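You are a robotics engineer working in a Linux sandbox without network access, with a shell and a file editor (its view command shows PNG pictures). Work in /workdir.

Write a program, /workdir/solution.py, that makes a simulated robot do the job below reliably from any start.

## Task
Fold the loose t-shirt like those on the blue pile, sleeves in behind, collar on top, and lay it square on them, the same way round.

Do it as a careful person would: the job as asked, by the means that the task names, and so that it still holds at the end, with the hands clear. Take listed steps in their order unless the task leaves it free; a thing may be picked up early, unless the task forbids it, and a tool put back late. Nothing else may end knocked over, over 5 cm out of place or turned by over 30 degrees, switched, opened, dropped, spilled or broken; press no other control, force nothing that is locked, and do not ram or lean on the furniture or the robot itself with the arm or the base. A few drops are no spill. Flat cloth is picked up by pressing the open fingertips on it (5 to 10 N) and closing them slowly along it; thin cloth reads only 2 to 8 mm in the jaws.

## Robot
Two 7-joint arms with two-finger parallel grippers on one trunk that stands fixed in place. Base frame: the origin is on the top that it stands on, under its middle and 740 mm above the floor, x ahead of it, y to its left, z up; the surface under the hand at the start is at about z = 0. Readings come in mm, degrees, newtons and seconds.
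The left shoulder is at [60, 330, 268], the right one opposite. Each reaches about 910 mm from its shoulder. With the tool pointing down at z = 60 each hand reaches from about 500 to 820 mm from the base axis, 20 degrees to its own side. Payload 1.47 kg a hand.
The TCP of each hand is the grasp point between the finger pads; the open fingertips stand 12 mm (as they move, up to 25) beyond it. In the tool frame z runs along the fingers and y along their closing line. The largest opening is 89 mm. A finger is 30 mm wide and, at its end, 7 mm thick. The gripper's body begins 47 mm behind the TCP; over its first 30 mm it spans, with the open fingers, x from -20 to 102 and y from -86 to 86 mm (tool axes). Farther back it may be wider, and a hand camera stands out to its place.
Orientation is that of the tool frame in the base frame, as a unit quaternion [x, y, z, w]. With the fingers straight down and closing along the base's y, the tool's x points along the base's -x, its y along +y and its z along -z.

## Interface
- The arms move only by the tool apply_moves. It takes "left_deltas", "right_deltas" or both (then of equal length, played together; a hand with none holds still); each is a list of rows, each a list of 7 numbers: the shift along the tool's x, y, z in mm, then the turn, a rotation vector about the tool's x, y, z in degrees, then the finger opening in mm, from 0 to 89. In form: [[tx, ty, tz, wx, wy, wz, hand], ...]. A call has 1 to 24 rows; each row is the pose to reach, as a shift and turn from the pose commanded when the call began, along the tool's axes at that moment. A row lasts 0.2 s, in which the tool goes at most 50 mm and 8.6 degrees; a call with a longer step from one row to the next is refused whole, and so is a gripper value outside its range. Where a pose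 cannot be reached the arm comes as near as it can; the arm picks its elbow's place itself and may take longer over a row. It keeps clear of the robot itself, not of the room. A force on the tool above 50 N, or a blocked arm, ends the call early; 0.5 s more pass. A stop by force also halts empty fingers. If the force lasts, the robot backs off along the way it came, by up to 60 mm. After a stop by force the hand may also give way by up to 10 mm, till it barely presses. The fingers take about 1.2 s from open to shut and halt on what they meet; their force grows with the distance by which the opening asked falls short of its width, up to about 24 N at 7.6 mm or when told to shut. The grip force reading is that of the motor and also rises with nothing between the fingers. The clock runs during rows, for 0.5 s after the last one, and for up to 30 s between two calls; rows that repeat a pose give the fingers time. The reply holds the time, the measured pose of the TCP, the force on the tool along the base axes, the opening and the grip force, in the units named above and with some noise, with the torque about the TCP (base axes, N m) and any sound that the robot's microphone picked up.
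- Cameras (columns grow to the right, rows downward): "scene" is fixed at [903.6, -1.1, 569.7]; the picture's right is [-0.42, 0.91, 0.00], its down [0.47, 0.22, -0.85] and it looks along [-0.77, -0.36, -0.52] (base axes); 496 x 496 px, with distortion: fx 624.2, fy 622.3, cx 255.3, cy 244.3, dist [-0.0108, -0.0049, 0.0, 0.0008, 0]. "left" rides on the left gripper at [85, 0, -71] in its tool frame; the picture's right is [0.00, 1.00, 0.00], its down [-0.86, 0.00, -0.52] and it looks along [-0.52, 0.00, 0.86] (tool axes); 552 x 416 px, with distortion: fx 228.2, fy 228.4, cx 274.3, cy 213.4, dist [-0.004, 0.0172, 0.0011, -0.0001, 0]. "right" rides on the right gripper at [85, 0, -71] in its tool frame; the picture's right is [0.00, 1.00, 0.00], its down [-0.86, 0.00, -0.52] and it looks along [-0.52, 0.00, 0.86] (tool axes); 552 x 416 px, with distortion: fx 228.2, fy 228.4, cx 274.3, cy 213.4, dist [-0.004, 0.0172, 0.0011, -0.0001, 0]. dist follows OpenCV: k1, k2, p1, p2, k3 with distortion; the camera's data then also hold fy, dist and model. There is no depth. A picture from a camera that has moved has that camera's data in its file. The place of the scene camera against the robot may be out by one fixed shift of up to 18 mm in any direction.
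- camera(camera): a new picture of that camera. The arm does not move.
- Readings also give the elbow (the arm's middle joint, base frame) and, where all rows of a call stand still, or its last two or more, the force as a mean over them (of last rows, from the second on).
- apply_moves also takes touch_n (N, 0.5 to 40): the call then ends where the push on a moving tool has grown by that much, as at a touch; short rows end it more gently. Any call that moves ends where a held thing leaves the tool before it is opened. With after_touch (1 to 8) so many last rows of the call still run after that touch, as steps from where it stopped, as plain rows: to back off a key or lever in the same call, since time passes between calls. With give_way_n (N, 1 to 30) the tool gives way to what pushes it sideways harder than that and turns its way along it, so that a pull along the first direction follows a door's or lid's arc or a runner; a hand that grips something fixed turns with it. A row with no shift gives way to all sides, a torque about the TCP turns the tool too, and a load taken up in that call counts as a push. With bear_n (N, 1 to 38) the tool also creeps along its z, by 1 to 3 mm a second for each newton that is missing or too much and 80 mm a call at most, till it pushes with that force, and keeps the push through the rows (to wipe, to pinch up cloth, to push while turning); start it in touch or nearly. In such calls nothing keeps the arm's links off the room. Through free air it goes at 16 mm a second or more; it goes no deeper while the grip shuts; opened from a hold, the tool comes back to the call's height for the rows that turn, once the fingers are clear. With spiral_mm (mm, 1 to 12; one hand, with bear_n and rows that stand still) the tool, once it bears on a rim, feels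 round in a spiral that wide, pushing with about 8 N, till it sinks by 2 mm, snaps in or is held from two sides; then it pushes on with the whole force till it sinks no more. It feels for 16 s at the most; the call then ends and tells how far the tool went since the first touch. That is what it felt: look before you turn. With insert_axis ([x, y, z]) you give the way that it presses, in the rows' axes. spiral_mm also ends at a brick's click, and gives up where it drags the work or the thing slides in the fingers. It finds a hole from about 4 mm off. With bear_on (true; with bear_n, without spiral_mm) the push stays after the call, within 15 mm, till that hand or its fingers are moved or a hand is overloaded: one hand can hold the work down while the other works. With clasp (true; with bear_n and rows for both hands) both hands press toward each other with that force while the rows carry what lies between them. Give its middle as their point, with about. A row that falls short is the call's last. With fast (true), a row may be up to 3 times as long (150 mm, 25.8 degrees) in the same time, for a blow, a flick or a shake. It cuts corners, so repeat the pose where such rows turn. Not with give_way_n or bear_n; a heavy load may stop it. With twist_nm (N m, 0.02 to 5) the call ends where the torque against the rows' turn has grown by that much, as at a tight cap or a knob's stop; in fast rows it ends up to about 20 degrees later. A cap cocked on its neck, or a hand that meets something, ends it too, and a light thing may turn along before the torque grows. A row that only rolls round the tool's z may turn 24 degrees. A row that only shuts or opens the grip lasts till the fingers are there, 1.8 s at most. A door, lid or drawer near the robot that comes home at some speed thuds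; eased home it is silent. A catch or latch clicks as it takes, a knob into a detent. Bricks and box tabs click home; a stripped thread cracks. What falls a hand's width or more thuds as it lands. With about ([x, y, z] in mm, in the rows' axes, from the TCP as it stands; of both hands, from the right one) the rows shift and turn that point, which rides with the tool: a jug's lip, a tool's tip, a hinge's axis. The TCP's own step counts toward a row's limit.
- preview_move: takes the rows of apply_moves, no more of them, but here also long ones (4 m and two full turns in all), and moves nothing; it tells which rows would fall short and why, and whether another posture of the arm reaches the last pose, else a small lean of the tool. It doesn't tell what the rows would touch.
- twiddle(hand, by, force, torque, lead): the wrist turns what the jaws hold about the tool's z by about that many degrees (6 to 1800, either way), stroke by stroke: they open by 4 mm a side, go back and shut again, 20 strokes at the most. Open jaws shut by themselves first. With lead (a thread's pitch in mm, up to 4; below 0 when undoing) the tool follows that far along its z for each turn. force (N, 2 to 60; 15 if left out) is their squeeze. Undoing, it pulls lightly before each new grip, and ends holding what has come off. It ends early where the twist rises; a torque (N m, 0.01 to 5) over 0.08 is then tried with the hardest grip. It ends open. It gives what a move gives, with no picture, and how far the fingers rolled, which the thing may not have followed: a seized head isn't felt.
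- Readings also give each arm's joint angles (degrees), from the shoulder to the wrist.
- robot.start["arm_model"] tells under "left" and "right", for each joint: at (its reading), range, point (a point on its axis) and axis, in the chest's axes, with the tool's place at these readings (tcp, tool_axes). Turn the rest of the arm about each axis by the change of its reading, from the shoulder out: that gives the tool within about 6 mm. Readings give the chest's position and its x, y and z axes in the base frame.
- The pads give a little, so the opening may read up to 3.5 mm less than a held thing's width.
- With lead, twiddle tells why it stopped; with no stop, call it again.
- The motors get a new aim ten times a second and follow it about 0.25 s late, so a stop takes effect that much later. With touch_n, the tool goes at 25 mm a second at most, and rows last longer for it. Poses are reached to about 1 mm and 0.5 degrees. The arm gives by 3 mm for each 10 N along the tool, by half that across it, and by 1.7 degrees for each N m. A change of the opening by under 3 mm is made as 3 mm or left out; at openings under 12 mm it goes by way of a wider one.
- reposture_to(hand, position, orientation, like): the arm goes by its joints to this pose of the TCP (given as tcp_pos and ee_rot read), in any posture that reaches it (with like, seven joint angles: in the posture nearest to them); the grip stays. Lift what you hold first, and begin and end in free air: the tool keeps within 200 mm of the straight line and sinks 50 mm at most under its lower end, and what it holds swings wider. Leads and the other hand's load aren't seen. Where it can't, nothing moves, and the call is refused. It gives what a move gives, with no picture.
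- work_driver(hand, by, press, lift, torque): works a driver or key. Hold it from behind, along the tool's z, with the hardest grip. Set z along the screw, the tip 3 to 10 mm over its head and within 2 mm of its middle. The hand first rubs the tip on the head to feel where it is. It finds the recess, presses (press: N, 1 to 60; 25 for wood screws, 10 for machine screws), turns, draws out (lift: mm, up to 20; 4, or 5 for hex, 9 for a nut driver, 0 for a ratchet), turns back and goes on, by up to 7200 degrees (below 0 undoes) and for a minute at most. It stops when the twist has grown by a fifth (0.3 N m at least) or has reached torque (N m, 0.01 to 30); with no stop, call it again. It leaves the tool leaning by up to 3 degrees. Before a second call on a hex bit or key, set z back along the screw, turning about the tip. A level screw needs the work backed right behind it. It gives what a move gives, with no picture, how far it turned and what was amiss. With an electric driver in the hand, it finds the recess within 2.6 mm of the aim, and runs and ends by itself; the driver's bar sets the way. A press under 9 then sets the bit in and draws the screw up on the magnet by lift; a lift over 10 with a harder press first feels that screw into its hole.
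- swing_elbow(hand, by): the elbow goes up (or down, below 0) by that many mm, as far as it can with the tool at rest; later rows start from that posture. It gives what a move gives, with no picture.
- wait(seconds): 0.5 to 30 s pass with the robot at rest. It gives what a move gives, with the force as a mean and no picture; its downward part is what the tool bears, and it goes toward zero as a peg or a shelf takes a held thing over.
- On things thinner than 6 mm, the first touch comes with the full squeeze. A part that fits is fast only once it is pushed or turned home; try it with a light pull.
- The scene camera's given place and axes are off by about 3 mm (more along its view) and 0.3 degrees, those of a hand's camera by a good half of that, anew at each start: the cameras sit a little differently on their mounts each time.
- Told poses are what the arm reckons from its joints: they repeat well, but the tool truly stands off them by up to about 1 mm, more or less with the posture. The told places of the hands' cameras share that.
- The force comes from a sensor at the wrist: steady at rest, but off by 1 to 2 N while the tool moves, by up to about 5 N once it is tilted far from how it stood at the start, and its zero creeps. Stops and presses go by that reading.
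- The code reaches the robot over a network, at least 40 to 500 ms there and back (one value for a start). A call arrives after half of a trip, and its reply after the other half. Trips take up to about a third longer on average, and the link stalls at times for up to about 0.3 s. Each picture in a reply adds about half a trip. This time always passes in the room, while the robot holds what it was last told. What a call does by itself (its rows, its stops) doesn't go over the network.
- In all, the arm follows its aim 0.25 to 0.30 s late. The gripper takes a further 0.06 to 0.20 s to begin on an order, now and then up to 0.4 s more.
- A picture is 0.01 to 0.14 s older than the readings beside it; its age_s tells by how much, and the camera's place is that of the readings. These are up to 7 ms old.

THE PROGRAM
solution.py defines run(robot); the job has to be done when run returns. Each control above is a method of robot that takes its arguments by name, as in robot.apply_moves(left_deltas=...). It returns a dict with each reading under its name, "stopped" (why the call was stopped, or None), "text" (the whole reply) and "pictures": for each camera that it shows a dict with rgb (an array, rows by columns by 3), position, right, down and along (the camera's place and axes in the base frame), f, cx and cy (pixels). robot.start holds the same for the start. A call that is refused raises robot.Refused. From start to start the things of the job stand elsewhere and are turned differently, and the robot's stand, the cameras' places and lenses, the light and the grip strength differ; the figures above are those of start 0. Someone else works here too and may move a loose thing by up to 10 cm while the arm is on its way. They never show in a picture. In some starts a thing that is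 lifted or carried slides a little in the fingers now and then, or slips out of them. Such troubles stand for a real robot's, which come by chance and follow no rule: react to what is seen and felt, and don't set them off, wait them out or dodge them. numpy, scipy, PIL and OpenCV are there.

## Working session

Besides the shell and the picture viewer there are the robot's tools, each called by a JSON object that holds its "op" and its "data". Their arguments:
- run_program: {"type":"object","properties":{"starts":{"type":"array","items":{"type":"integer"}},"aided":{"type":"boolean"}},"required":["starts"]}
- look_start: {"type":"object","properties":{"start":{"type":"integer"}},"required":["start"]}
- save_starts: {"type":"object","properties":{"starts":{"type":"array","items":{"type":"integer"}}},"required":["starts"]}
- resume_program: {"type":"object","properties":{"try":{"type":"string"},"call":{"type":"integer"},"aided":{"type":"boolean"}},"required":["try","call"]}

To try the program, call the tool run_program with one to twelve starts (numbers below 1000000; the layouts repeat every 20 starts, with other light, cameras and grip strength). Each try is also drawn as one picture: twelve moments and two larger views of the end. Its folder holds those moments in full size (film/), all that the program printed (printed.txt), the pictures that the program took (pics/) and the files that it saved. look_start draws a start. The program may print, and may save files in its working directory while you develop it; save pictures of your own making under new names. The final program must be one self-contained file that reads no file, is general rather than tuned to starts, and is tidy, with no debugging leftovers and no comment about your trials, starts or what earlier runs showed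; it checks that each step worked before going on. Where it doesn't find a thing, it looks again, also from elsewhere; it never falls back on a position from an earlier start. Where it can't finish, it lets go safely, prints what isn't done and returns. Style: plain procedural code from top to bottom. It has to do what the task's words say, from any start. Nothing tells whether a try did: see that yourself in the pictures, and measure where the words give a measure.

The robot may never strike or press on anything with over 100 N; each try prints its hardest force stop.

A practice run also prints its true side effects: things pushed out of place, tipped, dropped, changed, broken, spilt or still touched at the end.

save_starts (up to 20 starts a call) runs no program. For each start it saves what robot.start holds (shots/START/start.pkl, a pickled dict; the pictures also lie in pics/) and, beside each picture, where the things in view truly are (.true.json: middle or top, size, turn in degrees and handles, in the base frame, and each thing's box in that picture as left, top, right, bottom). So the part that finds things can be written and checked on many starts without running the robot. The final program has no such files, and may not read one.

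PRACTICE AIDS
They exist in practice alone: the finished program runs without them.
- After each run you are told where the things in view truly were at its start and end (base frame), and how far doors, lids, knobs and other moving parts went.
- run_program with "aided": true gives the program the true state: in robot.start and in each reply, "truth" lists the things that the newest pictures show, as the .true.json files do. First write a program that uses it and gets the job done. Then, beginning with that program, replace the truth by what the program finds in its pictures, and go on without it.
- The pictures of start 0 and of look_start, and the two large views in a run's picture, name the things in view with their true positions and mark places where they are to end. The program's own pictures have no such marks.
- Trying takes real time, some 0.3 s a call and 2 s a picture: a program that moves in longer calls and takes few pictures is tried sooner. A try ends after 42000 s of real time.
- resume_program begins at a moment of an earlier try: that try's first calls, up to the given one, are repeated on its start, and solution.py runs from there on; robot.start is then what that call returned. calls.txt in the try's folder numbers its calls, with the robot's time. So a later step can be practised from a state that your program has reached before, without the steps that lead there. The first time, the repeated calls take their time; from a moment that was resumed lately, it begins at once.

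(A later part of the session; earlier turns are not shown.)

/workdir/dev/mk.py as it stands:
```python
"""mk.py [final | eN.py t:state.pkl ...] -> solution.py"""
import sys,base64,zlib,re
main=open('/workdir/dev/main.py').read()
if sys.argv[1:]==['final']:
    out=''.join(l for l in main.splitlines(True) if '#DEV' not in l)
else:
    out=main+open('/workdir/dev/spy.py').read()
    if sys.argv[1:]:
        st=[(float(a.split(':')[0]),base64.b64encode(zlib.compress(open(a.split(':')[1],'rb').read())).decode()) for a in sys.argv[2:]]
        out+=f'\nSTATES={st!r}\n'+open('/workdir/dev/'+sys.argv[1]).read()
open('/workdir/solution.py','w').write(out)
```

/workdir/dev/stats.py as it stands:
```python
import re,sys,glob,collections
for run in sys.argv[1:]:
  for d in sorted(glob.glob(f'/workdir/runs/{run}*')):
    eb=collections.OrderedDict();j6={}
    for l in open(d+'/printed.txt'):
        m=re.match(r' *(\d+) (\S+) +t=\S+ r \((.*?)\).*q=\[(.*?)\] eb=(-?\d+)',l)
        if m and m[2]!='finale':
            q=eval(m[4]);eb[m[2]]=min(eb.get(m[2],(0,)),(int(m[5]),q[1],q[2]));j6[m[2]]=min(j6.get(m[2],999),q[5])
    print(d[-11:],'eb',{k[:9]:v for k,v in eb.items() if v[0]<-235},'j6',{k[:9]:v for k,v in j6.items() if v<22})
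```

```bash
cd /workdir; grep -E "turn_hem_over|let_go|^## o|^site" runs/054_start47/printed.txt | cut -c1-150; python3 dev/mk.py; tail -3 solution.py
```

```text
site 480.8326112068523 -98.99494936611664 43.0 [-68.3  18.1] [4.5 6.3] 702.5596767382473
 89 turn_hem_over t=200.9 l (418,-79,55.1) Fz=0.4 w=0.0 gf=22.8 q=[63, 62, 27, 51, -25, 72, 37] eb=168  
 89 turn_hem_over t=200.9 r (556,-75,17.5) Fz=-0.1 w=4.8 gf=28.3 q=[-22, 12, -6, 137, 12, 59, 10] eb=-153  
 90 let_go        t=203.9 r (576,-67,131.1) Fz=-0.1 w=29.7 gf=0.1 q=[-22, 2, -7, 127, 9, 78, 14] eb=-173  
## o=(483,-97) hd=42.6 fit=0.7 v=3..427 top=24.0 15:-51/97 65:-67/97 115:-80/95 165:-87/93 215:-89/92 265:-89/90 315:-90/92 365:-92/92 415:-87/87
site 445.4772721475249 -106.06601717798213 43.0 [-32.2  23.5] [38.7 42. ] 731.1595881075208
## o=(455,-105) hd=44.8 fit=1.7 v=2..432 top=24.0 15:-50/100 65:-65/97 115:-80/93 165:-91/90 215:-93/88 265:-92/90 315:-91/94 365:-90/96 415:-83/88
site 441.94173824159213 -102.5304832720494 43.0 [-30.7  23.7] [13.8  2.4] 711.8248165874735
117 turn_hem_over t=254.7 l (406,279,16.1) Fz=0.0 w=2.7 gf=28.0 q=[-2, 43, 43, 111, -1, 26, -14] eb=420  
117 turn_hem_over t=254.7 r (513,271,18.6) Fz=-0.4 w=6.0 gf=21.2 q=[6, 60, 13, 60, 0, 98, 61] eb=32  
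118 let_go        t=259.3 r (513,311,77.3) Fz=-0.5 w=30.0 gf=0.1 q=[-6, 39, 20, 87, 11, 72, 53] eb=-35  
118 let_go        t=259.3 l (407,319,74.2) Fz=-0.1 w=30.0 gf=0.0 q=[20, 26, 22, 112, -15, 30, 5] eb=331  
## o=(460,-105) hd=45.8 fit=0.7 v=212..432 top=24.0 215:-84/53 265:-92/89 315:-89/93 365:-89/96 415:-82/89
## o=(467,-101) hd=46.5 fit=0.7 v=213..429 top=24.0 215:-78/49 265:-91/88 315:-90/93 365:-90/97 415:-85/89
159 let_go        t=345.5 r (228,190,160.7) Fz=-1.5 w=30.0 gf=0.0 q=[39, 13, 5, 108, 11, 89, 75] eb=-73  
159 let_go        t=345.5 l (88,166,163.3) Fz=-0.4 w=30.0 gf=0.2 q=[22, -48, 24, 164, 51, 65, -18] eb=183  
    t=robot.start['t']
    job=pickle.loads(zlib.decompress(base64.b64decode(min(states,key=lambda s:abs(s[0]-t))[1]))); job['reply']=robot.start
    return job
```

{"op": "run_program", "data": {"starts": [100,109,119,102], "aided": true}}

```text
start 100: the program ran to its end; ended at 338 s after 162 calls; force stops 0; side effects: none; picture: runs/055_start100/film.png
truly, at the start (base frame, mm): blue t-shirt middle [471.0, -385.0, 2.0], its own corners (two of the hem, then the upper outer ends) [[465.0, -670.0, 2.0], [198.0, -471.0, 2.0], [337.0, -142.0, 3.0], [741.0, -445.0, 3.0]], the middle of its top edge [592.0, -223.0, 2.0], 100% lying open; folded blue t-shirt middle [166.0, -94.0, 31.0], turned 136.0 degrees; folded blue t-shirt middle [152.0, -97.0, 10.0], turned 134.0 degrees
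truly, at the end (base frame, mm): blue t-shirt middle [175.0, -91.0, 55.0], its own corners (two of the hem, then the upper outer ends) [[163.0, -170.0, 45.0], [117.0, -134.0, 57.0], [157.0, -152.0, 45.0], [117.0, -101.0, 66.0]], the middle of its top edge [85.0, -175.0, 43.0], 28% lying open
, 55, -75] eb=279  
141 lay_on_pile   t=293.1 r (239,140,52.3) Fz=7.1 w=8.1 gf=23.2 q=[36, 40, 11, 98, 3, 99, 85] eb=35  
142 let_go        t=296.1 r (248,173,160.8) Fz=-0.2 w=30.0 gf=0.0 q=[31, 9, 12, 114, 8, 86, 80] eb=-97  
142 let_go        t=296.1 l (104,159,163.4) Fz=0.6 w=30.5 gf=0.0 q=[26, -46, 24, 164, 53, 59, -23] eb=197  
SAVED lay_on_pile call 142 t 296.1
143 take_posture  t=298.2 r (531,20,320.5) Fz=-0.1 w=30.0 gf=0.1 q=[-6, -28, 0, 124, 0, 84, 40] eb=-250  
144 take_posture  t=299.8 r (531,22,319.7) Fz=0.0 w=88.8 gf=0.4 q=[-5, -28, 0, 124, 0, 84, 40] eb=-250  
145 press         t=301.7 l (242,130,90.6) Fz=-0.4 w=44.5 gf=0.1 q=[8, 12, 57, 129, -14, 46, 30] eb=295  
146 press         t=304.6 l (181,129,90.8) Fz=-0.2 w=43.7 gf=0.0 q=[6, -7, 61, 141, 8, 43, 17] eb=235  
147 press         t=306.8 l (118,126,91.8) Fz=-0.1 w=43.7 gf=0.1 q=[17, -24, 55, 151, 27, 46, 7] eb=194  
148 press         t=309.9 l (121,63,90.4) Fz=-0.2 w=43.7 gf=0.0 q=[14, -17, 66, 144, 23, 45, 19] eb=200  
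149 press         t=312.5 l (183,63,92.7) Fz=-0.3 w=43.7 gf=0.1 q=[3, 6, 72, 134, -9, 44, 38] eb=271  
150 press         t=315.0 l (245,66,91.4) Fz=-0.1 w=43.7 gf=0.0 q=[14, 21, 59, 122, -24, 49, 45] eb=303  
151 press         t=318.4 l (124,1,95.4) Fz=-0.5 w=43.7 gf=0.1 q=[8, -3, 78, 137, 4, 44, 40] eb=233  
152 press         t=320.6 l (122,2,95.6) Fz=-0.3 w=43.7 gf=0.0 q=[9, -4, 77, 137, 6, 44, 39] eb=229  
153 take_posture  t=322.2 l (107,123,170.1) Fz=-0.2 w=88.8 gf=0.1 q=[26, -34, 42, 146, 25, 63, 8] eb=199  
154 take_posture  t=325.0 l (64,487,320.0) Fz=-0.3 w=88.8 gf=0.1 q=[6, -28, -1, 124, 0, 84, -40] eb=218  
SAVED smooth_pile call 154 t 325.0
155 take_posture  t=327.7 r (158,214,290.0) Fz=0.1 w=88.8 gf=0.0 q=[75, 6, -6, 95, -12, 98, 114] eb=-117  
157 take_posture  t=329.6 r (158,99,290.3) Fz=-0.4 w=88.8 gf=0.0 q=[59, -14, 16, 116, -8, 98, 119] eb=-217  
## packet (185.6,51.9) hd=46.4 175x223 fill=0.92 top=64.0 edge=45.0,330.9 true pile (183.1,51.6) hd=46.0
Done: the shirt lies folded on the pile, at most 11 mm over its edges.
SAVED inspect_pile call 158 t 329.6
159 finale        t=333.2 r (358,71,71.7) Fz=0.1 w=88.8 gf=0.1 q=[41, 2, -38, 144, 32, 70, 24] eb=-141  
## TRUE  top 76.0 c [(5, 8, 55)] corners [(51, -129, 43), (90, 100, 61), (-82, 92, 55), (-89, -104, 47)] own [(51, -57, 45), (-7, -64, 57), (35, -49, 45), (-30, -40, 66)] neck [(-1, -115, 43)]
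161 finale        t=337.3 r (598,100,300.3) Fz=-0.3 w=88.8 gf=0.0 q=[36, -11, -35, 110, -7, 79, 46] eb=-209

start 109: the program ran to its end; ended at 381 s after 163 calls; force stops 0; side effects: none; picture: runs/055_start109/film.png
truly, at the start (base frame, mm): blue t-shirt middle [484.0, -398.0, 2.0], its own corners (two of the hem, then the upper outer ends) [[409.0, -673.0, 2.0], [200.0, -414.0, 2.0], [415.0, -129.0, 3.0], [732.0, -522.0, 3.0]], the middle of its top edge [642.0, -270.0, 2.0], 100% lying open; folded blue t-shirt middle [209.0, -87.0, 31.0], turned 123.0 degrees; folded blue t-shirt middle [194.0, -83.0, 10.0], turned 120.0 degrees
truly, at the end (base frame, mm): blue t-shirt middle [223.0, -82.0, 54.0], its own corners (two of the hem, then the upper outer ends) [[176.0, -154.0, 47.0], [128.0, -88.0, 47.0], [182.0, -130.0, 56.0], [184.0, -106.0, 55.0]], the middle of its top edge [131.0, -149.0, 43.0], 28% lying open
 eb=35  
142 let_go        t=336.6 r (299,190,166.3) Fz=-0.4 w=30.0 gf=0.0 q=[31, 10, 2, 111, 12, 87, 83] eb=-89  
142 let_go        t=336.6 l (159,214,167.8) Fz=0.0 w=29.6 gf=0.1 q=[19, -22, 17, 147, 40, 62, -42] eb=236  
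SAVED lay_on_pile call 142 t 336.6
143 take_posture  t=338.7 r (531,21,320.3) Fz=0.0 w=30.0 gf=0.0 q=[-5, -28, 0, 124, 0, 84, 40] eb=-250  
144 take_posture  t=340.4 r (530,22,320.2) Fz=-0.2 w=88.8 gf=0.0 q=[-5, -28, 0, 124, 0, 84, 40] eb=-251  
145 press         t=343.2 l (285,152,95.9) Fz=-0.1 w=43.9 gf=0.0 q=[27, 14, 33, 121, -10, 48, 11] eb=283  
146 press         t=346.5 l (225,164,95.8) Fz=-0.2 w=43.9 gf=0.0 q=[24, 2, 36, 134, -1, 44, 4] eb=265  
147 press         t=348.8 l (165,177,96.0) Fz=-0.1 w=43.9 gf=0.1 q=[26, -12, 35, 147, 10, 43, -4] eb=241  
148 press         t=351.2 l (151,113,97.6) Fz=-0.2 w=43.9 gf=0.0 q=[29, -10, 41, 144, 10, 44, 7] eb=239  
149 press         t=353.8 l (212,101,96.7) Fz=0.0 w=43.9 gf=0.1 q=[26, 4, 43, 132, -4, 45, 15] eb=262  
150 press         t=356.1 l (273,89,96.8) Fz=0.2 w=43.9 gf=0.2 q=[29, 17, 40, 119, -15, 49, 21] eb=277  
151 press         t=358.7 l (200,42,100.3) Fz=-0.1 w=43.9 gf=0.1 q=[31, 8, 45, 129, -8, 46, 25] eb=257  
152 press         t=361.1 l (140,55,99.7) Fz=-0.1 w=43.9 gf=0.1 q=[31, -7, 47, 141, 8, 44, 16] eb=238  
153 press         t=363.1 l (139,54,99.8) Fz=-0.2 w=43.9 gf=0.1 q=[31, -7, 48, 141, 7, 44, 17] eb=238  
154 take_posture  t=364.7 l (121,163,170.2) Fz=0.0 w=88.4 gf=0.1 q=[30, -30, 32, 146, 17, 61, -6] eb=222  
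155 take_posture  t=367.3 l (64,487,320.1) Fz=-0.1 w=88.4 gf=0.1 q=[6, -29, 0, 125, 0, 84, -39] eb=216  
SAVED smooth_pile call 155 t 367.3
156 take_posture  t=369.9 r (185,254,290.2) Fz=1.2 w=88.8 gf=0.0 q=[57, 12, 10, 88, -16, 99, 112] eb=-85  
158 take_posture  t=372.3 r (185,138,290.1) Fz=1.1 w=88.8 gf=0.0 q=[58, -10, 12, 113, -11, 96, 115] eb=-193  
## packet (212.9,98.9) hd=32.8 177x224 fill=0.91 top=66.0 edge=44.9,335.6 true pile (209.3,86.3) hd=33.0
Done: the shirt lies folded on the pile, at most 10 mm over its edges.
SAVED inspect_pile call 159 t 372.3
160 finale        t=376.8 r (385,68,72.7) Fz=-2.6 w=88.8 gf=0.1 q=[35, -1, -40, 147, 35, 67, 28] eb=-160  
## TRUE  top 78.0 c [(3, 14, 54)] corners [(88, 105, 55), (-78, 110, 53), (-96, -91, 45), (100, -90, 47)] own [(38, -64, 47), (-43, -68, 47), (21, -46, 56), (2, -31, 55)] neck [(10, -99, 43)]
162 finale        t=380.2 r (601,100,300.0) Fz=-0.4 w=88.8 gf=0.1 q=[32, -10, -32, 110, -5, 79, 58] eb=-204

start 119: the program ran to its end; ended at 366 s after 161 calls; force stops 0; side effects: none; picture: runs/055_start119/film.png
truly, at the start (base frame, mm): blue t-shirt middle [449.0, -438.0, 2.0], its own corners (two of the hem, then the upper outer ends) [[360.0, -710.0, 2.0], [163.0, -441.0, 2.0], [391.0, -167.0, 3.0], [690.0, -574.0, 3.0]], the middle of its top edge [612.0, -318.0, 2.0], 100% lying open; folded blue t-shirt middle [181.0, -130.0, 31.0], turned 130.0 degrees; folded blue t-shirt middle [164.0, -127.0, 10.0], turned 128.0 degrees
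truly, at the end (base frame, mm): blue t-shirt middle [188.0, -131.0, 54.0], its own corners (two of the hem, then the upper outer ends) [[160.0, -190.0, 45.0], [105.0, -158.0, 45.0], [168.0, -202.0, 50.0], [122.0, -128.0, 64.0]], the middle of its top edge [94.0, -202.0, 43.0], 28% lying open
78] eb=-219  
141 lay_on_pile   t=324.7 l (159,117,53.1) Fz=3.4 w=6.8 gf=6.9 q=[26, 8, 14, 150, 77, 56, -71] eb=293  
141 lay_on_pile   t=324.7 r (281,114,53.6) Fz=0.8 w=7.6 gf=26.0 q=[31, 35, 6, 106, 6, 97, 82] eb=16  
142 let_go        t=328.6 r (292,148,164.0) Fz=-0.7 w=29.6 gf=0.0 q=[29, 4, 6, 119, 9, 86, 78] eb=-121  
142 let_go        t=328.6 l (156,151,164.5) Fz=0.2 w=30.0 gf=0.0 q=[26, -26, 22, 152, 48, 55, -29] eb=229  
SAVED lay_on_pile call 142 t 328.6
143 take_posture  t=331.2 r (530,22,319.6) Fz=-0.1 w=29.6 gf=0.0 q=[-6, -28, 0, 124, 0, 84, 40] eb=-250  
144 take_posture  t=333.7 r (530,21,320.5) Fz=-0.2 w=88.9 gf=0.1 q=[-6, -28, 0, 124, 0, 84, 40] eb=-250  
145 press         t=335.6 l (287,106,91.5) Fz=-0.3 w=44.1 gf=0.1 q=[30, 19, 37, 117, -14, 49, 26] eb=280  
146 press         t=338.0 l (224,112,93.6) Fz=-0.1 w=44.1 gf=0.1 q=[27, 6, 40, 132, -6, 44, 22] eb=265  
147 press         t=340.3 l (162,114,93.0) Fz=-0.1 w=44.1 gf=0.0 q=[28, -8, 42, 143, 8, 43, 15] eb=243  
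148 press         t=342.6 l (158,49,94.8) Fz=-0.1 w=44.1 gf=0.0 q=[30, -1, 48, 137, 1, 44, 29] eb=246  
149 press         t=345.0 l (221,46,93.1) Fz=-0.3 w=44.1 gf=0.0 q=[29, 12, 46, 126, -12, 46, 34] eb=267  
150 press         t=347.4 l (282,42,94.2) Fz=0.0 w=44.1 gf=0.0 q=[34, 24, 41, 112, -19, 52, 36] eb=272  
151 press         t=349.4 l (282,42,93.9) Fz=-0.2 w=44.1 gf=0.1 q=[34, 23, 40, 112, -20, 51, 36] eb=270  
152 take_posture  t=351.1 l (227,153,170.1) Fz=-0.2 w=88.9 gf=0.0 q=[19, -6, 42, 128, 5, 56, 9] eb=248  
153 take_posture  t=353.2 l (63,489,320.6) Fz=0.2 w=88.9 gf=0.0 q=[6, -28, 0, 124, 0, 84, -40] eb=216  
SAVED smooth_pile call 153 t 353.2
154 take_posture  t=355.7 r (194,197,290.5) Fz=0.2 w=88.9 gf=0.0 q=[54, 0, 13, 102, -14, 96, 113] eb=-142  
156 take_posture  t=357.8 r (194,82,289.7) Fz=0.1 w=88.9 gf=0.1 q=[55, -21, 15, 122, -8, 97, 114] eb=-249  
## packet (223.3,34.4) hd=36.1 174x223 fill=0.93 top=63.0 edge=45.1,326.7 true pile (219.9,36.1) hd=40.0
Done: the shirt lies folded on the pile, at most 7 mm over its edges.
SAVED inspect_pile call 157 t 357.8
158 finale        t=361.9 r (395,36,71.6) Fz=-1.6 w=88.9 gf=0.1 q=[44, 0, -52, 146, 29, 71, 22] eb=-156  
## TRUE  top 76.0 c [(5, 5, 54)] corners [(94, 95, 52), (-75, 101, 54), (-100, -104, 48), (89, -107, 44)] own [(32, -55, 45), (-27, -76, 45), (47, -56, 50), (-39, -44, 64)] neck [(-1, -113, 43)]
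160 finale        t=365.3 r (599,102,300.2) Fz=-0.4 w=88.9 gf=0.0 q=[40, -10, -39, 110, -7, 79, 52] eb=-207

start 102: the program ran to its end; ended at 310 s after 156 calls; force stops 0; side effects: none; picture: runs/055_start102/film.png
truly, at the start (base frame, mm): blue t-shirt middle [500.0, -374.0, 2.0], its own corners (two of the hem, then the upper outer ends) [[481.0, -659.0, 2.0], [224.0, -447.0, 2.0], [379.0, -125.0, 3.0], [768.0, -447.0, 3.0]], the middle of its top edge [630.0, -218.0, 2.0], 100% lying open; folded blue t-shirt middle [199.0, -75.0, 31.0], turned 157.0 degrees; folded blue t-shirt middle [188.0, -82.0, 10.0], turned 154.0 degrees
truly, at the end (base frame, mm): blue t-shirt middle [195.0, -71.0, 52.0], its own corners (two of the hem, then the upper outer ends) [[209.0, -146.0, 45.0], [148.0, -140.0, 47.0], [196.0, -146.0, 49.0], [140.0, -104.0, 56.0]], the middle of its top edge [146.0, -183.0, 33.0], 30% lying open
-9  
134 let_go        t=268.7 l (96,163,167.4) Fz=-0.3 w=29.5 gf=0.0 q=[18, -43, 26, 159, 50, 68, -2] eb=180  
SAVED lay_on_pile call 134 t 268.7
135 take_posture  t=270.6 r (530,21,320.3) Fz=0.2 w=29.5 gf=0.0 q=[-6, -28, 0, 124, 0, 84, 40] eb=-250  
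136 take_posture  t=272.0 r (530,22,319.8) Fz=0.2 w=88.9 gf=0.1 q=[-5, -28, 0, 124, 0, 84, 40] eb=-250  
137 press         t=273.8 l (222,179,95.6) Fz=-0.3 w=43.6 gf=0.0 q=[-4, 1, 62, 136, -1, 44, 36] eb=268  
138 press         t=275.8 l (164,156,95.6) Fz=-0.3 w=43.6 gf=0.0 q=[2, -18, 61, 145, 22, 45, 24] eb=199  
139 press         t=277.8 l (108,131,96.8) Fz=0.1 w=43.6 gf=0.1 q=[14, -30, 57, 152, 33, 51, 23] eb=175  
140 press         t=279.9 l (132,72,96.3) Fz=0.1 w=43.6 gf=0.1 q=[5, -21, 72, 142, 27, 48, 34] eb=180  
141 press         t=282.1 l (190,96,97.5) Fz=-0.2 w=43.6 gf=0.0 q=[-18, -7, 88, 136, 10, 44, 40] eb=222  
142 press         t=284.3 l (246,120,96.6) Fz=-0.2 w=43.6 gf=0.0 q=[1, 17, 66, 126, -21, 48, 58] eb=317  
143 press         t=286.3 l (271,65,99.9) Fz=0.2 w=43.6 gf=0.1 q=[16, 26, 59, 116, -28, 54, 67] eb=312  
144 press         t=288.4 l (212,41,99.9) Fz=-0.5 w=43.6 gf=0.1 q=[11, 17, 66, 126, -22, 49, 69] eb=296  
145 press         t=290.4 l (156,17,100.0) Fz=0.1 w=43.6 gf=0.1 q=[3, 8, 80, 133, -11, 46, 68] eb=272  
146 press         t=292.1 l (156,16,100.2) Fz=-0.2 w=43.6 gf=0.0 q=[2, 8, 80, 134, -10, 45, 67] eb=270  
147 take_posture  t=293.7 l (133,135,170.8) Fz=0.0 w=88.9 gf=0.1 q=[-51, 37, 126, 141, -32, 66, 73] eb=430  
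148 take_posture  t=297.0 l (63,488,320.7) Fz=-0.3 w=88.9 gf=0.1 q=[6, -28, 0, 124, 0, 84, -40] eb=216  
SAVED smooth_pile call 148 t 297.0
149 take_posture  t=300.2 r (169,249,290.5) Fz=0.5 w=88.9 gf=0.0 q=[77, 12, -11, 88, -12, 99, 111] eb=-91  
151 take_posture  t=302.6 r (168,134,289.9) Fz=0.0 w=88.9 gf=0.0 q=[56, -9, 15, 112, -10, 97, 117] eb=-190  
## packet (189.9,84.4) hd=65.4 179x222 fill=0.93 top=64.0 edge=44.9,328.1 true pile (193.7,87.7) hd=67.0
Done: the shirt lies folded on the pile, at most 13 mm over its edges.
SAVED inspect_pile call 152 t 302.6
153 finale        t=306.1 r (350,164,71.2) Fz=0.3 w=88.9 gf=0.1 q=[28, 20, -12, 119, 29, 79, 22] eb=-53  
## TRUE  top 68.0 c [(-5, 2, 52)] corners [(84, -113, 44), (83, 104, 57), (-85, 99, 48), (-105, -111, 29)] own [(37, -61, 45), (-22, -80, 47), (25, -67, 49), (-43, -50, 56)] neck [(-7, -120, 33)]
155 finale        t=309.4 r (600,100,300.6) Fz=-0.1 w=88.9 gf=0.0 q=[26, -10, -27, 110, -4, 78, 23] eb=-202
```

```bash
cd /workdir; for r in runs/055*; do echo == $r; grep -E "turn_hem_over|^site|Looking|Going|poor|REFUSED|short by|lay_on_pile  |lift_packet|bring_over|sway" $r/printed.txt | cut -c1-150; done; python3 dev/stats.py 055; python3 dev/w.py 055_100:pR-2 055_109:pR-2 055_119:pR-2 055_102:pR-2 055_100:R-1 055_109:R-1 055_119:R-1 055_102:R-1 cols=4 s=0.9
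```

```text
== runs/055_start100
site 477.2970773009195 -102.53048327204938 43.0 [-65.1  19.1] [207.3 123.1] 906.6012636541049
site 480.8326112068523 -98.99494936611664 43.0 [-64.6  16.1] [4.8 9.4] 700.645563068116
100 turn_hem_over t=207.6 l (424,296,14.2) Fz=0.8 w=3.1 gf=27.8 q=[-2, 47, 43, 105, -2, 30, -16] eb=428  
100 turn_hem_over t=207.6 r (548,284,19.2) Fz=1.6 w=6.7 gf=5.3 q=[10, 59, 6, 57, -1, 94, 62] eb=42  
136 lift_packet   t=280.4 l (424,196,266.4) Fz=-0.3 w=6.7 gf=23.1 q=[29, 25, 29, 79, -9, 72, 12] eb=297  
136 lift_packet   t=280.4 r (553,196,271.5) Fz=-0.7 w=8.4 gf=23.6 q=[10, 13, -6, 88, 10, 93, 48] eb=-99  
## sway 79 -12.277434944844458
140 bring_over_pi t=287.8 l (132,-57,260.3) Fz=1.3 w=6.4 gf=20.7 q=[44, -31, 30, 149, 86, 50, -21] eb=249  
140 bring_over_pi t=287.8 r (259,-42,261.7) Fz=-0.5 w=7.6 gf=22.5 q=[29, -12, 11, 130, 6, 119, 78] eb=-197  
141 lay_on_pile   t=293.1 l (113,126,51.3) Fz=2.4 w=6.4 gf=20.5 q=[27, -1, 12, 162, 85, 55, -75] eb=279  
141 lay_on_pile   t=293.1 r (239,140,52.3) Fz=7.1 w=8.1 gf=23.2 q=[36, 40, 11, 98, 3, 99, 85] eb=35  
== runs/055_start102
site 473.7615433949868 -106.06601717798212 43.0 [-59.3  20.3] [170.6 130.7] 868.318364426219
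site 470.22600948905404 -102.53048327204938 43.0 [-57.   17.4] [1.6 5.4] 704.619395334694
 92 turn_hem_over t=186.5 l (428,285,17.1) Fz=3.8 w=3.2 gf=23.6 q=[-2, 48, 43, 104, -4, 31, -15] eb=427  
 92 turn_hem_over t=186.5 r (550,272,19.7) Fz=0.8 w=6.1 gf=4.0 q=[7, 57, 10, 61, -4, 93, 63] eb=30  
128 lift_packet   t=253.0 l (427,190,270.0) Fz=-0.4 w=6.8 gf=21.0 q=[30, 26, 29, 77, -9, 73, 11] eb=296  
128 lift_packet   t=253.0 r (551,184,274.2) Fz=-0.2 w=7.9 gf=23.1 q=[10, 11, -8, 91, 10, 93, 49] eb=-109  
## sway 74 -14.608727751486597
132 bring_over_pi t=260.0 l (190,-29,263.9) Fz=1.6 w=6.8 gf=20.7 q=[40, -32, 39, 149, 96, 31, -11] eb=231  
132 bring_over_pi t=260.0 r (298,27,264.4) Fz=-1.6 w=7.6 gf=22.0 q=[35, 2, 13, 115, -7, 120, 66] eb=-130  
133 lay_on_pile   t=265.1 l (103,130,55.3) Fz=0.2 w=6.8 gf=21.0 q=[20, -5, 18, 166, 88, 56, -57] eb=271  
133 lay_on_pile   t=265.1 r (213,187,56.6) Fz=1.0 w=7.6 gf=22.4 q=[40, 56, 14, 72, 0, 115, 72] eb=81  
== runs/055_start109
site 484.368145112785 -102.53048327204938 43.0 [-70.2  21.2] [169.6 192.4] 866.0035295313955
site 484.368145112785 -102.53048327204938 43.0 [-69.4  19.6] [3.6 3.6] 700.0102438145278
100 turn_hem_over t=238.0 l (429,297,13.5) Fz=0.3 w=5.2 gf=5.8 q=[-2, 48, 43, 103, -4, 32, -16] eb=429  
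100 turn_hem_over t=238.0 r (560,283,20.2) Fz=2.0 w=4.8 gf=26.7 q=[11, 57, 6, 60, -4, 91, 64] eb=40  
136 lift_packet   t=318.5 l (433,200,269.7) Fz=-0.7 w=7.2 gf=20.2 q=[30, 26, 28, 76, -9, 73, 12] eb=298  
136 lift_packet   t=318.5 r (559,198,273.6) Fz=-1.6 w=9.6 gf=22.3 q=[12, 15, -9, 86, 11, 95, 47] eb=-91  
## sway 94 4.490332008121911
140 bring_over_pi t=328.0 l (130,1,264.4) Fz=0.0 w=6.8 gf=18.9 q=[31, -25, 24, 144, 70, 73, -33] eb=236  
140 bring_over_pi t=328.0 r (254,-18,266.0) Fz=-0.6 w=8.8 gf=21.0 q=[28, -9, 4, 127, 12, 119, 86] eb=-185  
141 lay_on_pile   t=333.4 l (159,181,56.3) Fz=1.2 w=6.8 gf=18.0 q=[18, 13, 12, 142, 57, 64, -69] eb=319  
141 lay_on_pile   t=333.4 r (282,161,56.1) Fz=-0.3 w=8.8 gf=21.0 q=[32, 41, 3, 95, 11, 101, 85] eb=35  
== runs/055_start119
site 473.7615433949868 -106.06601717798212 43.0 [-62.2  22. ] [216.3 232.8] 917.239880334772
site 473.7615433949868 -106.06601717798212 43.0 [-62.3  22.2] [3.  5.4] 698.3036415881859
100 turn_hem_over t=227.4 l (422,288,15.4) Fz=0.4 w=5.7 gf=3.7 q=[-2, 46, 43, 105, -3, 30, -15] eb=425  
100 turn_hem_over t=227.4 r (549,281,18.4) Fz=0.1 w=3.4 gf=27.8 q=[8, 58, 12, 60, -7, 92, 64] eb=35  
136 lift_packet   t=311.3 l (429,193,267.2) Fz=-0.4 w=7.2 gf=6.2 q=[30, 26, 29, 77, -9, 73, 10] eb=296  
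136 lift_packet   t=311.3 r (554,187,271.6) Fz=-1.2 w=7.6 gf=26.1 q=[11, 11, -9, 90, 10, 93, 49] eb=-105  
## sway 84 -4.573498245120774
140 bring_over_pi t=319.3 l (156,-65,263.9) Fz=0.5 w=6.8 gf=6.7 q=[41, -21, 29, 142, 80, 54, -26] eb=246  
140 bring_over_pi t=319.3 r (278,-67,262.8) Fz=-1.6 w=7.2 gf=24.4 q=[26, -16, 6, 134, 6, 120, 78] eb=-219  
141 lay_on_pile   t=324.7 l (159,117,53.1) Fz=3.4 w=6.8 gf=6.9 q=[26, 8, 14, 150, 77, 56, -71] eb=293  
141 lay_on_pile   t=324.7 r (281,114,53.6) Fz=0.8 w=7.6 gf=26.0 q=[31, 35, 6, 106, 6, 97, 82] eb=16  
55_start100 eb {'take_post': (-250, -28, 0)} j6 {'pinch': 17, 'fold_edge': 18}
55_start102 eb {'take_post': (-250, -28, 0), 'pinch': (-264, -30, -17)} j6 {'pinch': 16, 'fold_edge': 19}
55_start109 eb {'take_post': (-251, -28, 0)} j6 {'pinch': 18}
55_start119 eb {'take_post': (-250, -28, 0)} j6 {'pinch': 17, 'fold_edge': 19}
```

View /workdir/dev/v.png

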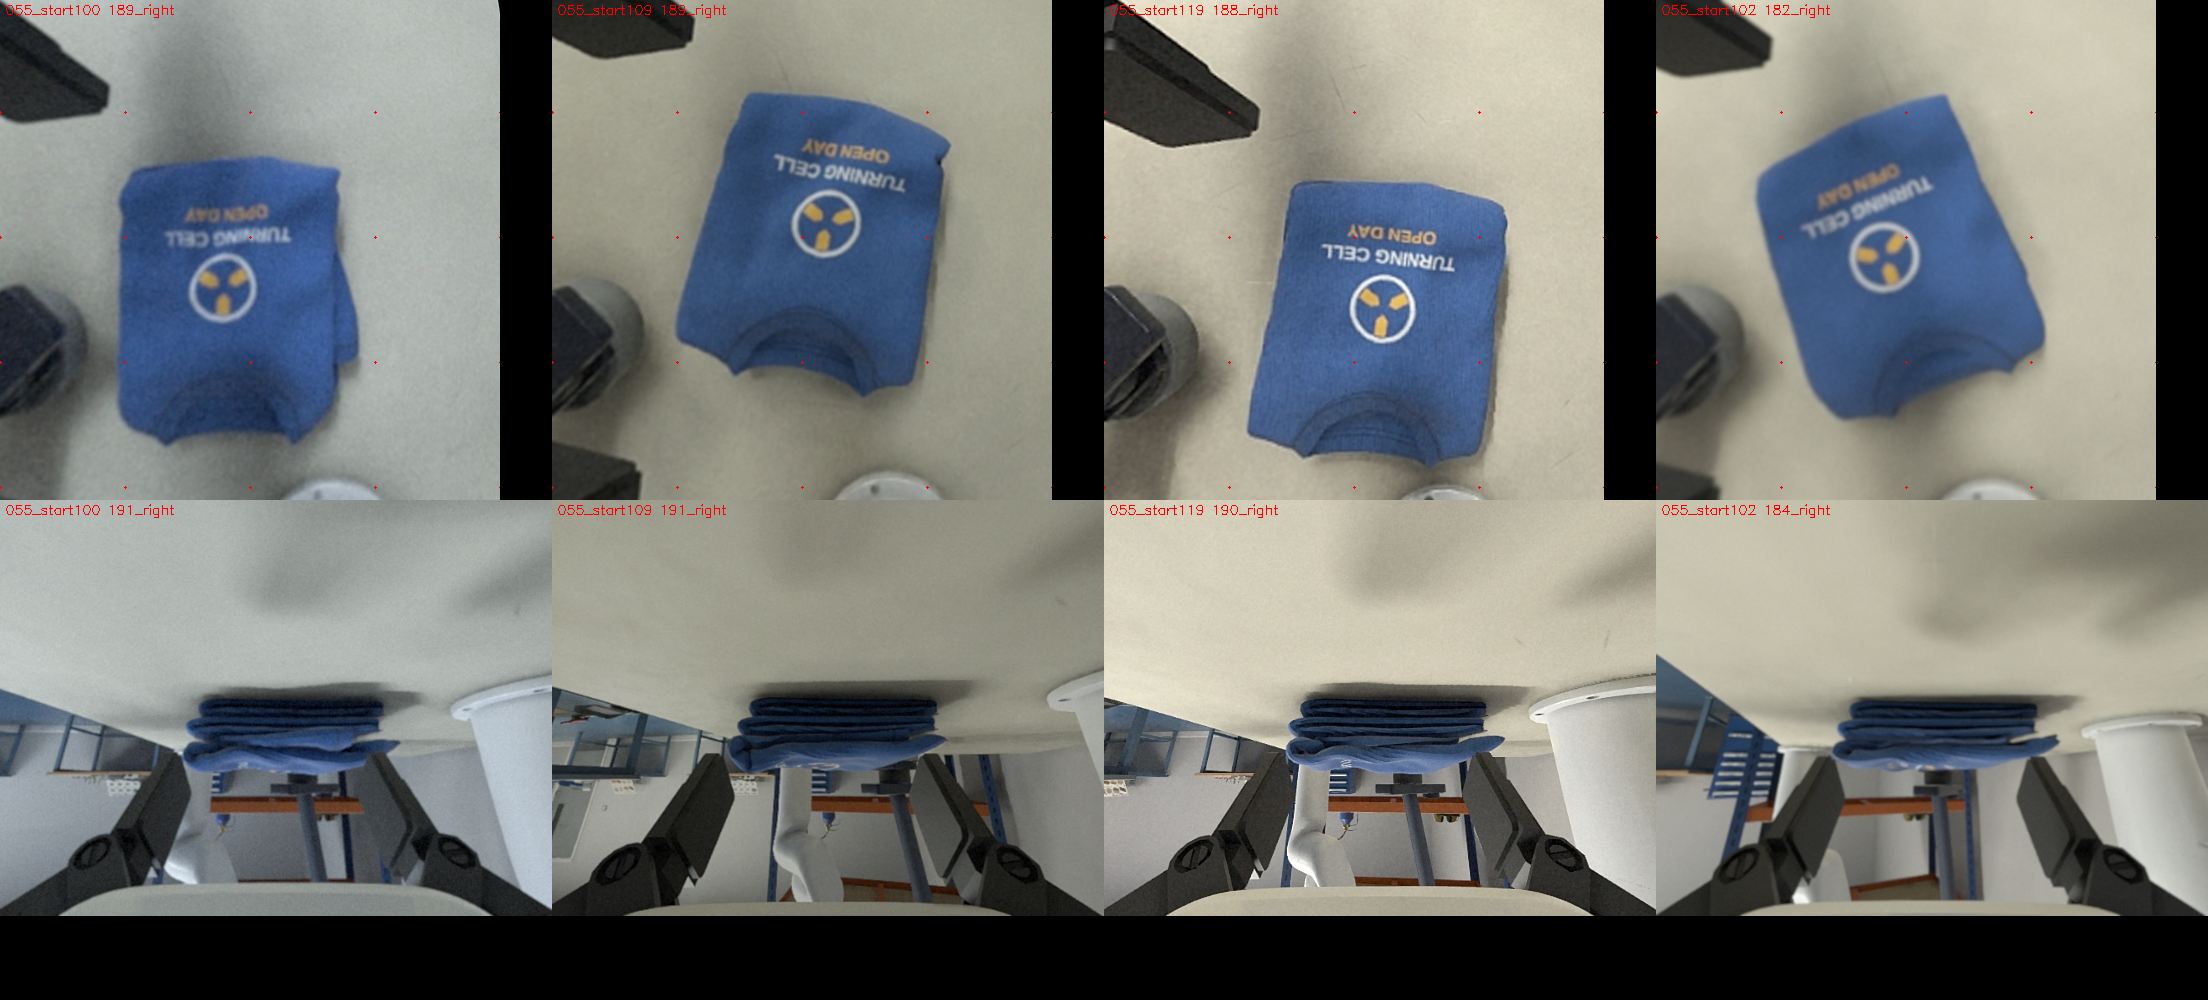

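```bash
cd /workdir && python3 dev/mk.py final && wc -l solution.py && awk 'length>125' solution.py | wc -l && grep -n "DEV\|truth\|spy" solution.py; sed -n 1,330p solution.py
```

```text
863 solution.py
0
"""Fold the loose t-shirt like those on the pile and lay it on them.

The shirt lies on its front. The right hand folds both sides in and presses the creases, then slides the strip to
where both hands reach it. Together they fold the hem up to the collar, lift the packet by its fold and lay it on the
pile, which turns its front up.

A frame is (origin, across, along) on the table. A shirt's frame has its origin in the middle of the hem and runs along
to the collar; the pile's has its origin in the middle and runs along from the collar to the fold.
A hand's stance is a yaw (the heading in which its camera looks) and a lean (a level vector: where the fingers point,
times their angle from the vertical in degrees).
"""
import re

import cv2
import numpy as np
from scipy.optimize import least_squares
from scipy.spatial import cKDTree
from scipy.spatial.transform import Rotation

UP = np.array([0.0, 0.0, 1.0])
UPRIGHT = np.zeros(3)
FINGERTIP = 25.0        # the shut fingertips stand this far beyond the TCP
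SPREAD_RISE = 13.0      # fully open, they stand this much farther back
EMPTY = 1.0             # jaws that read less than this hold no cloth
ARM_BASE = {"left": np.array([60.0, 330.0, 0.0]), "right": np.array([60.0, -330.0, 0.0])}
SIDE = {"left": -1, "right": 1}
NEAREST, FARTHEST = 225.0, 715.0    # from an arm's base, for upright fingers on the table
WORK_HEADING = 45.0                 # along this heading both hands can work side by side
TRIES = 4


class Trouble(Exception):
    """The job cannot go on."""


class Mishap(Exception):
    """A step went wrong and may be tried again after a new look."""


# ---------------------------------------------------------------- geometry

def unit(vector):
    return vector / np.linalg.norm(vector)


def flat(point):
    return np.array([point[0], point[1], 0.0])


def heading(vector):
    return np.degrees(np.arctan2(vector[1], vector[0]))


def direction(angle):
    return np.array([np.cos(np.radians(angle)), np.sin(np.radians(angle)), 0.0])


def nearest_turn(angle, near, period):
    return angle + period * np.round((near - angle) / period)


def make_frame(origin, angle):
    return flat(origin), direction(angle - 90), direction(angle)


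def to_frame(frame, points):
    origin, across, along = frame
    return np.stack([(points - origin) @ across, (points - origin) @ along], axis=-1)


def from_frame(frame, points, z=0.0):
    origin, across, along = frame
    return origin + np.asarray(points, float) @ np.array([across, along]) + z * UP


def area(outline):
    return cv2.contourArea(outline[:, :2].astype(np.float32))


def centroid(outline):
    moments = cv2.moments(outline[:, :2].astype(np.float32))
    return np.array([moments["m10"], moments["m01"], 0.0]) / moments["m00"]


def span_at(local, along):
    """The least and the greatest across of an outline, at this place along it."""
    cut = local[np.abs(local[:, 1] - along) < 3, 0]
    if len(cut) < 2:
        raise Trouble("the shirt has lost its shape")
    return np.array([cut.min(), cut.max()])


def reach(hand, point):
    return np.linalg.norm(flat(point) - ARM_BASE[hand])


# ---------------------------------------------------------------- moving

def tool_rotation(yaw, lean):
    down = Rotation.from_euler("z", yaw, degrees=True) * Rotation.from_quat([0, 1, 0, 0])
    return Rotation.from_rotvec(np.cross(lean, UP), degrees=True) * down


def pose_now(job, hand):
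    """The place of the fingertips, the yaw and the lean."""
    rotation = Rotation.from_quat(job["reply"][hand + "_ee_rot"])
    fingers = rotation.apply([0, 0, 1])
    lean = np.degrees(np.arccos(np.clip(-fingers[2], -1, 1))) * direction(heading(fingers))
    upright = Rotation.from_rotvec(np.cross(lean, UP), degrees=True).inv() * rotation
    tip = np.array(job["reply"][hand + "_tcp_pos"]) + FINGERTIP * fingers
    return tip, nearest_turn(heading(upright.apply([-1, 0, 0])), 160, 360), lean


def check_grip(job):
    """Strike the hands that have lost the cloth from the list of those that hold it."""
    empty = [hand for hand in job["holding"] if job["reply"][hand + "_gripper_width"] < EMPTY]
    job["holding"] = [hand for hand in job["holding"] if hand not in empty]
    if empty:
        raise Mishap(f"the {empty[0]} hand holds no cloth")


def cut_into_rows(job, paths, pace):
    """The same paths, from where the hands are now, in steps short enough for one row each."""
    last, rows = {hand: pose_now(job, hand) for hand in paths}, {hand: [] for hand in paths}
    for stops in zip(*paths.values()):
        ahead = dict(zip(paths, stops))
        length = max(np.linalg.norm(ahead[hand][0] - last[hand][0]) for hand in paths)
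        turn = max(np.linalg.norm(np.hstack(ahead[hand][1:3]) - np.hstack(last[hand][1:3])) for hand in paths)
        count = int(np.ceil(max(1, length / pace, turn / 7) - 1e-6))
        for hand in paths:
            rows[hand] += [(*(old + part * (new - old) for old, new in zip(last[hand][:3], ahead[hand])), ahead[hand][3])
                           for part in np.arange(1, count + 1) / count]
        last = ahead
    return rows


def as_delta(job, hand, stop):
    tip, yaw, lean, opening = stop
    rotation, back = tool_rotation(yaw, lean), Rotation.from_quat(job["reply"][hand + "_ee_rot"]).inv()
    shift = tip - rotation.apply([0, 0, FINGERTIP]) - job["reply"][hand + "_tcp_pos"]
    return np.r_[back.apply(shift), (back * rotation).as_rotvec(degrees=True), opening].tolist()


def move_hands(robot, job, paths, pace=44.0, **options):
    """Lead each hand through its stops (fingertip, yaw, lean, opening), in step with the other."""
    for _ in range(20):
        paths = cut_into_rows(job, paths, pace)
        deltas = {hand + "_deltas": [as_delta(job, hand, stop) for stop in stops[:24]] for hand, stops in paths.items()}
        job["reply"] = robot.apply_moves(**deltas, **options)
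        check_grip(job)
        stopped, done = job["reply"]["stopped"], 24
        lifted_off = re.search(r"row (\d+).*left the tool", stopped or "")
        if lifted_off and not job["holding"]:    # fingers that lift off pressed cloth end the call, too
            done = int(lifted_off[1]) - 1
        elif stopped and "touch_n" in options:
            return
        elif stopped:
            raise Mishap("a move was " + stopped)
        paths = {hand: stops[done:] for hand, stops in paths.items()}
        if not any(paths.values()):
            return
    raise Mishap("the hand does not follow its path")


def move(robot, job, hand, stops, **options):
    move_hands(robot, job, {hand: stops}, **options)


def take_posture(robot, job, hand, stop, twist):
    """Go through free air to this stop with the wrist unflipped and the upper arm twisted by about so many degrees."""
    tip, yaw, lean, opening = stop
    here = pose_now(job, hand)
    if here[0][2] < 150:
        move(robot, job, hand, [(flat(here[0]) + 0.25 * flat(tip - here[0]) + 170 * UP, here[1], here[2], opening)])
    bearing, rotation = heading(tip - ARM_BASE[hand]), tool_rotation(yaw, lean)
    like = [SIDE[hand] * bearing - twist, -10, twist, 110, 0, 80, SIDE[hand] * (bearing - yaw + 180)]
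    try:
        job["reply"] = robot.reposture_to(hand=hand, position=(tip - rotation.apply([0, 0, FINGERTIP])).tolist(),
                                          orientation=rotation.as_quat().tolist(), like=like)
    except robot.Refused:
        pass
    if np.linalg.norm(pose_now(job, hand)[0] - tip) > 10 or abs(job["reply"][hand + "_gripper_width"] - opening) > 5:
        move(robot, job, hand, [stop])


def park(robot, job, hand):
    take_posture(robot, job, hand, (ARM_BASE[hand] + [330, -30, 320], WORK_HEADING + 90, UPRIGHT, 89), 0)


def rise(robot, job):
    """Open the hands a little and take those that are low straight up."""
    job["holding"] = []
    for hand in SIDE:
        tip, yaw, lean = pose_now(job, hand)
        if tip[2] < 120:
            move(robot, job, hand, [(tip, yaw, lean, 32), (flat(tip) + 130 * UP, yaw, lean, 32)])


# ---------------------------------------------------------------- seeing

def take_picture(robot, camera):
    return robot.camera(camera=camera)["pictures"][camera]


def colours_at(picture, points):
    """The picture's colours at a grid of points in the base frame; black where it doesn't show them."""
    offset = points - picture["position"]
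    depth = np.maximum(offset @ picture["along"], 1e-3)
    x, y = offset @ picture["right"] / depth, offset @ picture["down"] / depth
    r2 = np.minimum(x * x + y * y, 4.0)
    k1, k2, p1, p2, k3 = picture.get("dist", np.zeros(5))
    radial = 1 + r2 * (k1 + r2 * (k2 + r2 * k3))
    column = picture["cx"] + picture["f"] * (x * radial + 2 * p1 * x * y + p2 * (r2 + 2 * x * x))
    row = picture["cy"] + picture.get("fy", picture["f"]) * (y * radial + p1 * (r2 + 2 * y * y) + 2 * p2 * x * y)
    column, row = (np.where(r2 < 4.0, value, -9).astype(np.float32) for value in (column, row))
    return cv2.remap(picture["rgb"].astype(np.float32), column, row, cv2.INTER_LINEAR)


def level_grid(centre, half, z, step=1.0):
    x, y = np.meshgrid(np.arange(-half, half, step), np.arange(-half, half, step))
    return np.dstack([centre[0] + x, centre[1] + y, np.full(x.shape, float(z))])


def is_blue(colours):
    red, blue = colours[..., 0], colours[..., 2]
    return (blue - red) / (blue + red + 20) > 0.19


def is_pale(colours):
    brightness = np.where(is_blue(colours), 0, colours.mean(axis=-1))
    return brightness > max(70, 0.55 * np.percentile(brightness, 97))


def grown(mask, pixels):
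    return cv2.dilate(mask.astype(np.uint8), cv2.getStructuringElement(cv2.MORPH_ELLIPSE, (2 * pixels + 1,) * 2)) > 0


def find_table_edge(picture, spot):
    """The long straight line ahead at which the pale top ends, as (outward normal, distance), or None."""
    grid = level_grid(spot, 600, 0, step=2)
    before, beyond = (colours_at(picture, grid + step * direction(WORK_HEADING)) for step in (-3, 3))
    border = is_pale(before) & ~is_pale(beyond) & ~grown(beyond.sum(axis=-1) == 0, 4)
    lines = cv2.HoughLines(border.astype(np.uint8), 2, np.radians(0.25), 450)
    if lines is None:
        return None
    distance, angle = lines[0, 0]
    points = grid[border]
    points = points[np.abs((points - grid[0, 0]) @ direction(np.degrees(angle)) - 2 * distance) < 8]
    normal = np.linalg.svd(points - points.mean(axis=0), full_matrices=False)[2][1]
    normal = direction(nearest_turn(heading(normal), WORK_HEADING, 180))
    limit = np.median(points @ normal)
    return (normal, limit) if limit > spot @ normal else None


def cloth_patches(job, picture, centre, z):
    """The outlines of the larger blue things on the table, taken to lie at this height."""
    grid = level_grid(centre, 520, z)
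    normal, limit = job["table_edge"]
    eye = picture["position"]
    on_table = eye @ normal + (grid - eye) @ normal * eye[2] / (eye[2] - z) < limit - 2
    mask = is_blue(colours_at(picture, grid)) & on_table
    mask = cv2.morphologyEx(mask.astype(np.uint8), cv2.MORPH_OPEN, np.ones((5, 5), np.uint8))
    contours = cv2.findContours(mask, cv2.RETR_EXTERNAL, cv2.CHAIN_APPROX_NONE)[0]
    return [flat(grid[0, 0]) + np.c_[c[:, 0], np.zeros(len(c))] for c in contours if cv2.contourArea(c) > 12000]


def look_down(robot, job, spot):
    """A picture from high above, with the spot between the open fingers."""
    ahead = direction(WORK_HEADING)
    take_posture(robot, job, "right", (flat(spot) + 100 * ahead + 395 * UP, WORK_HEADING + 180, 12 * ahead, 89), 28)
    return take_picture(robot, "right")


def measure_open_shirt(outline):
    """The frame and size of a shirt that lies open, or None if the outline is no whole shirt."""
    middle, tree = centroid(outline), cKDTree(outline)

    def asymmetry(angle):
        across = direction(angle - 90)
        mirrored = outline[::8] - 2 * np.outer((outline[::8] - middle) @ across, across)
        return np.minimum(tree.query(mirrored)[0], 20).mean()

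    angle = min(np.arange(0, 180, 0.5), key=asymmetry)
    local = to_frame(make_frame(middle, angle), outline)
    if local[np.abs(local[:, 0]).argmax(), 1] < 0:
        angle, local = angle + 180, -local
    hem = np.median(local[(np.abs(local[:, 0]) < 60) & (local[:, 1] < 0), 1])
    frame = make_frame(middle + hem * direction(angle), angle)
    local = to_frame(frame, outline)
    length = local[:, 1].max()
    half = np.ptp(span_at(local, 0.25 * length)) / 2
    if asymmetry(angle) > 4 or local[:, 0].max() < 1.25 * half:
        return None
    return {"frame": frame, "outline": outline, "length": length, "half": half}


def view_spot(frame):
    """From over this spot the fingers hide neither the hem nor the sleeves."""
    low, middle, ahead = from_frame(frame, [0, 80]), from_frame(frame, [0, 225]), direction(WORK_HEADING)
    return low + (middle - low) @ ahead * ahead


def find_shirt(robot, job):
    """Look around until the table's edge and the whole open shirt are seen."""
    for bearing in (-10, 15, -30, 35):
        spot = ARM_BASE["right"] + 420 * direction(bearing)
        for _ in range(2):
            picture = look_down(robot, job, spot)
            job["table_edge"] = job.get("table_edge") or find_table_edge(picture, spot)
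            patches = cloth_patches(job, picture, spot, 3) if job["table_edge"] else []
            outline = max(patches, key=area, default=None)
            if outline is None or area(outline) < 80000:
                break
            job["shirt"] = measure_open_shirt(outline)
            if job["shirt"]:
                return
            spot = centroid(outline)
    raise Trouble("no open t-shirt was found")


def fit_frame(shirt, outline, unchanged):
    """The frame in which the unchanged parts of the old outline lie on the new one, and their misfit."""
    local = to_frame(shirt["frame"], shirt["outline"])
    local = local[unchanged(local[:, 0], local[:, 1])][::5]
    tree = cKDTree(outline)

    def misfit(pose):
        return tree.query(from_frame(make_frame(pose, pose[2]), local))[0]

    origin, _, along = shirt["frame"]
```

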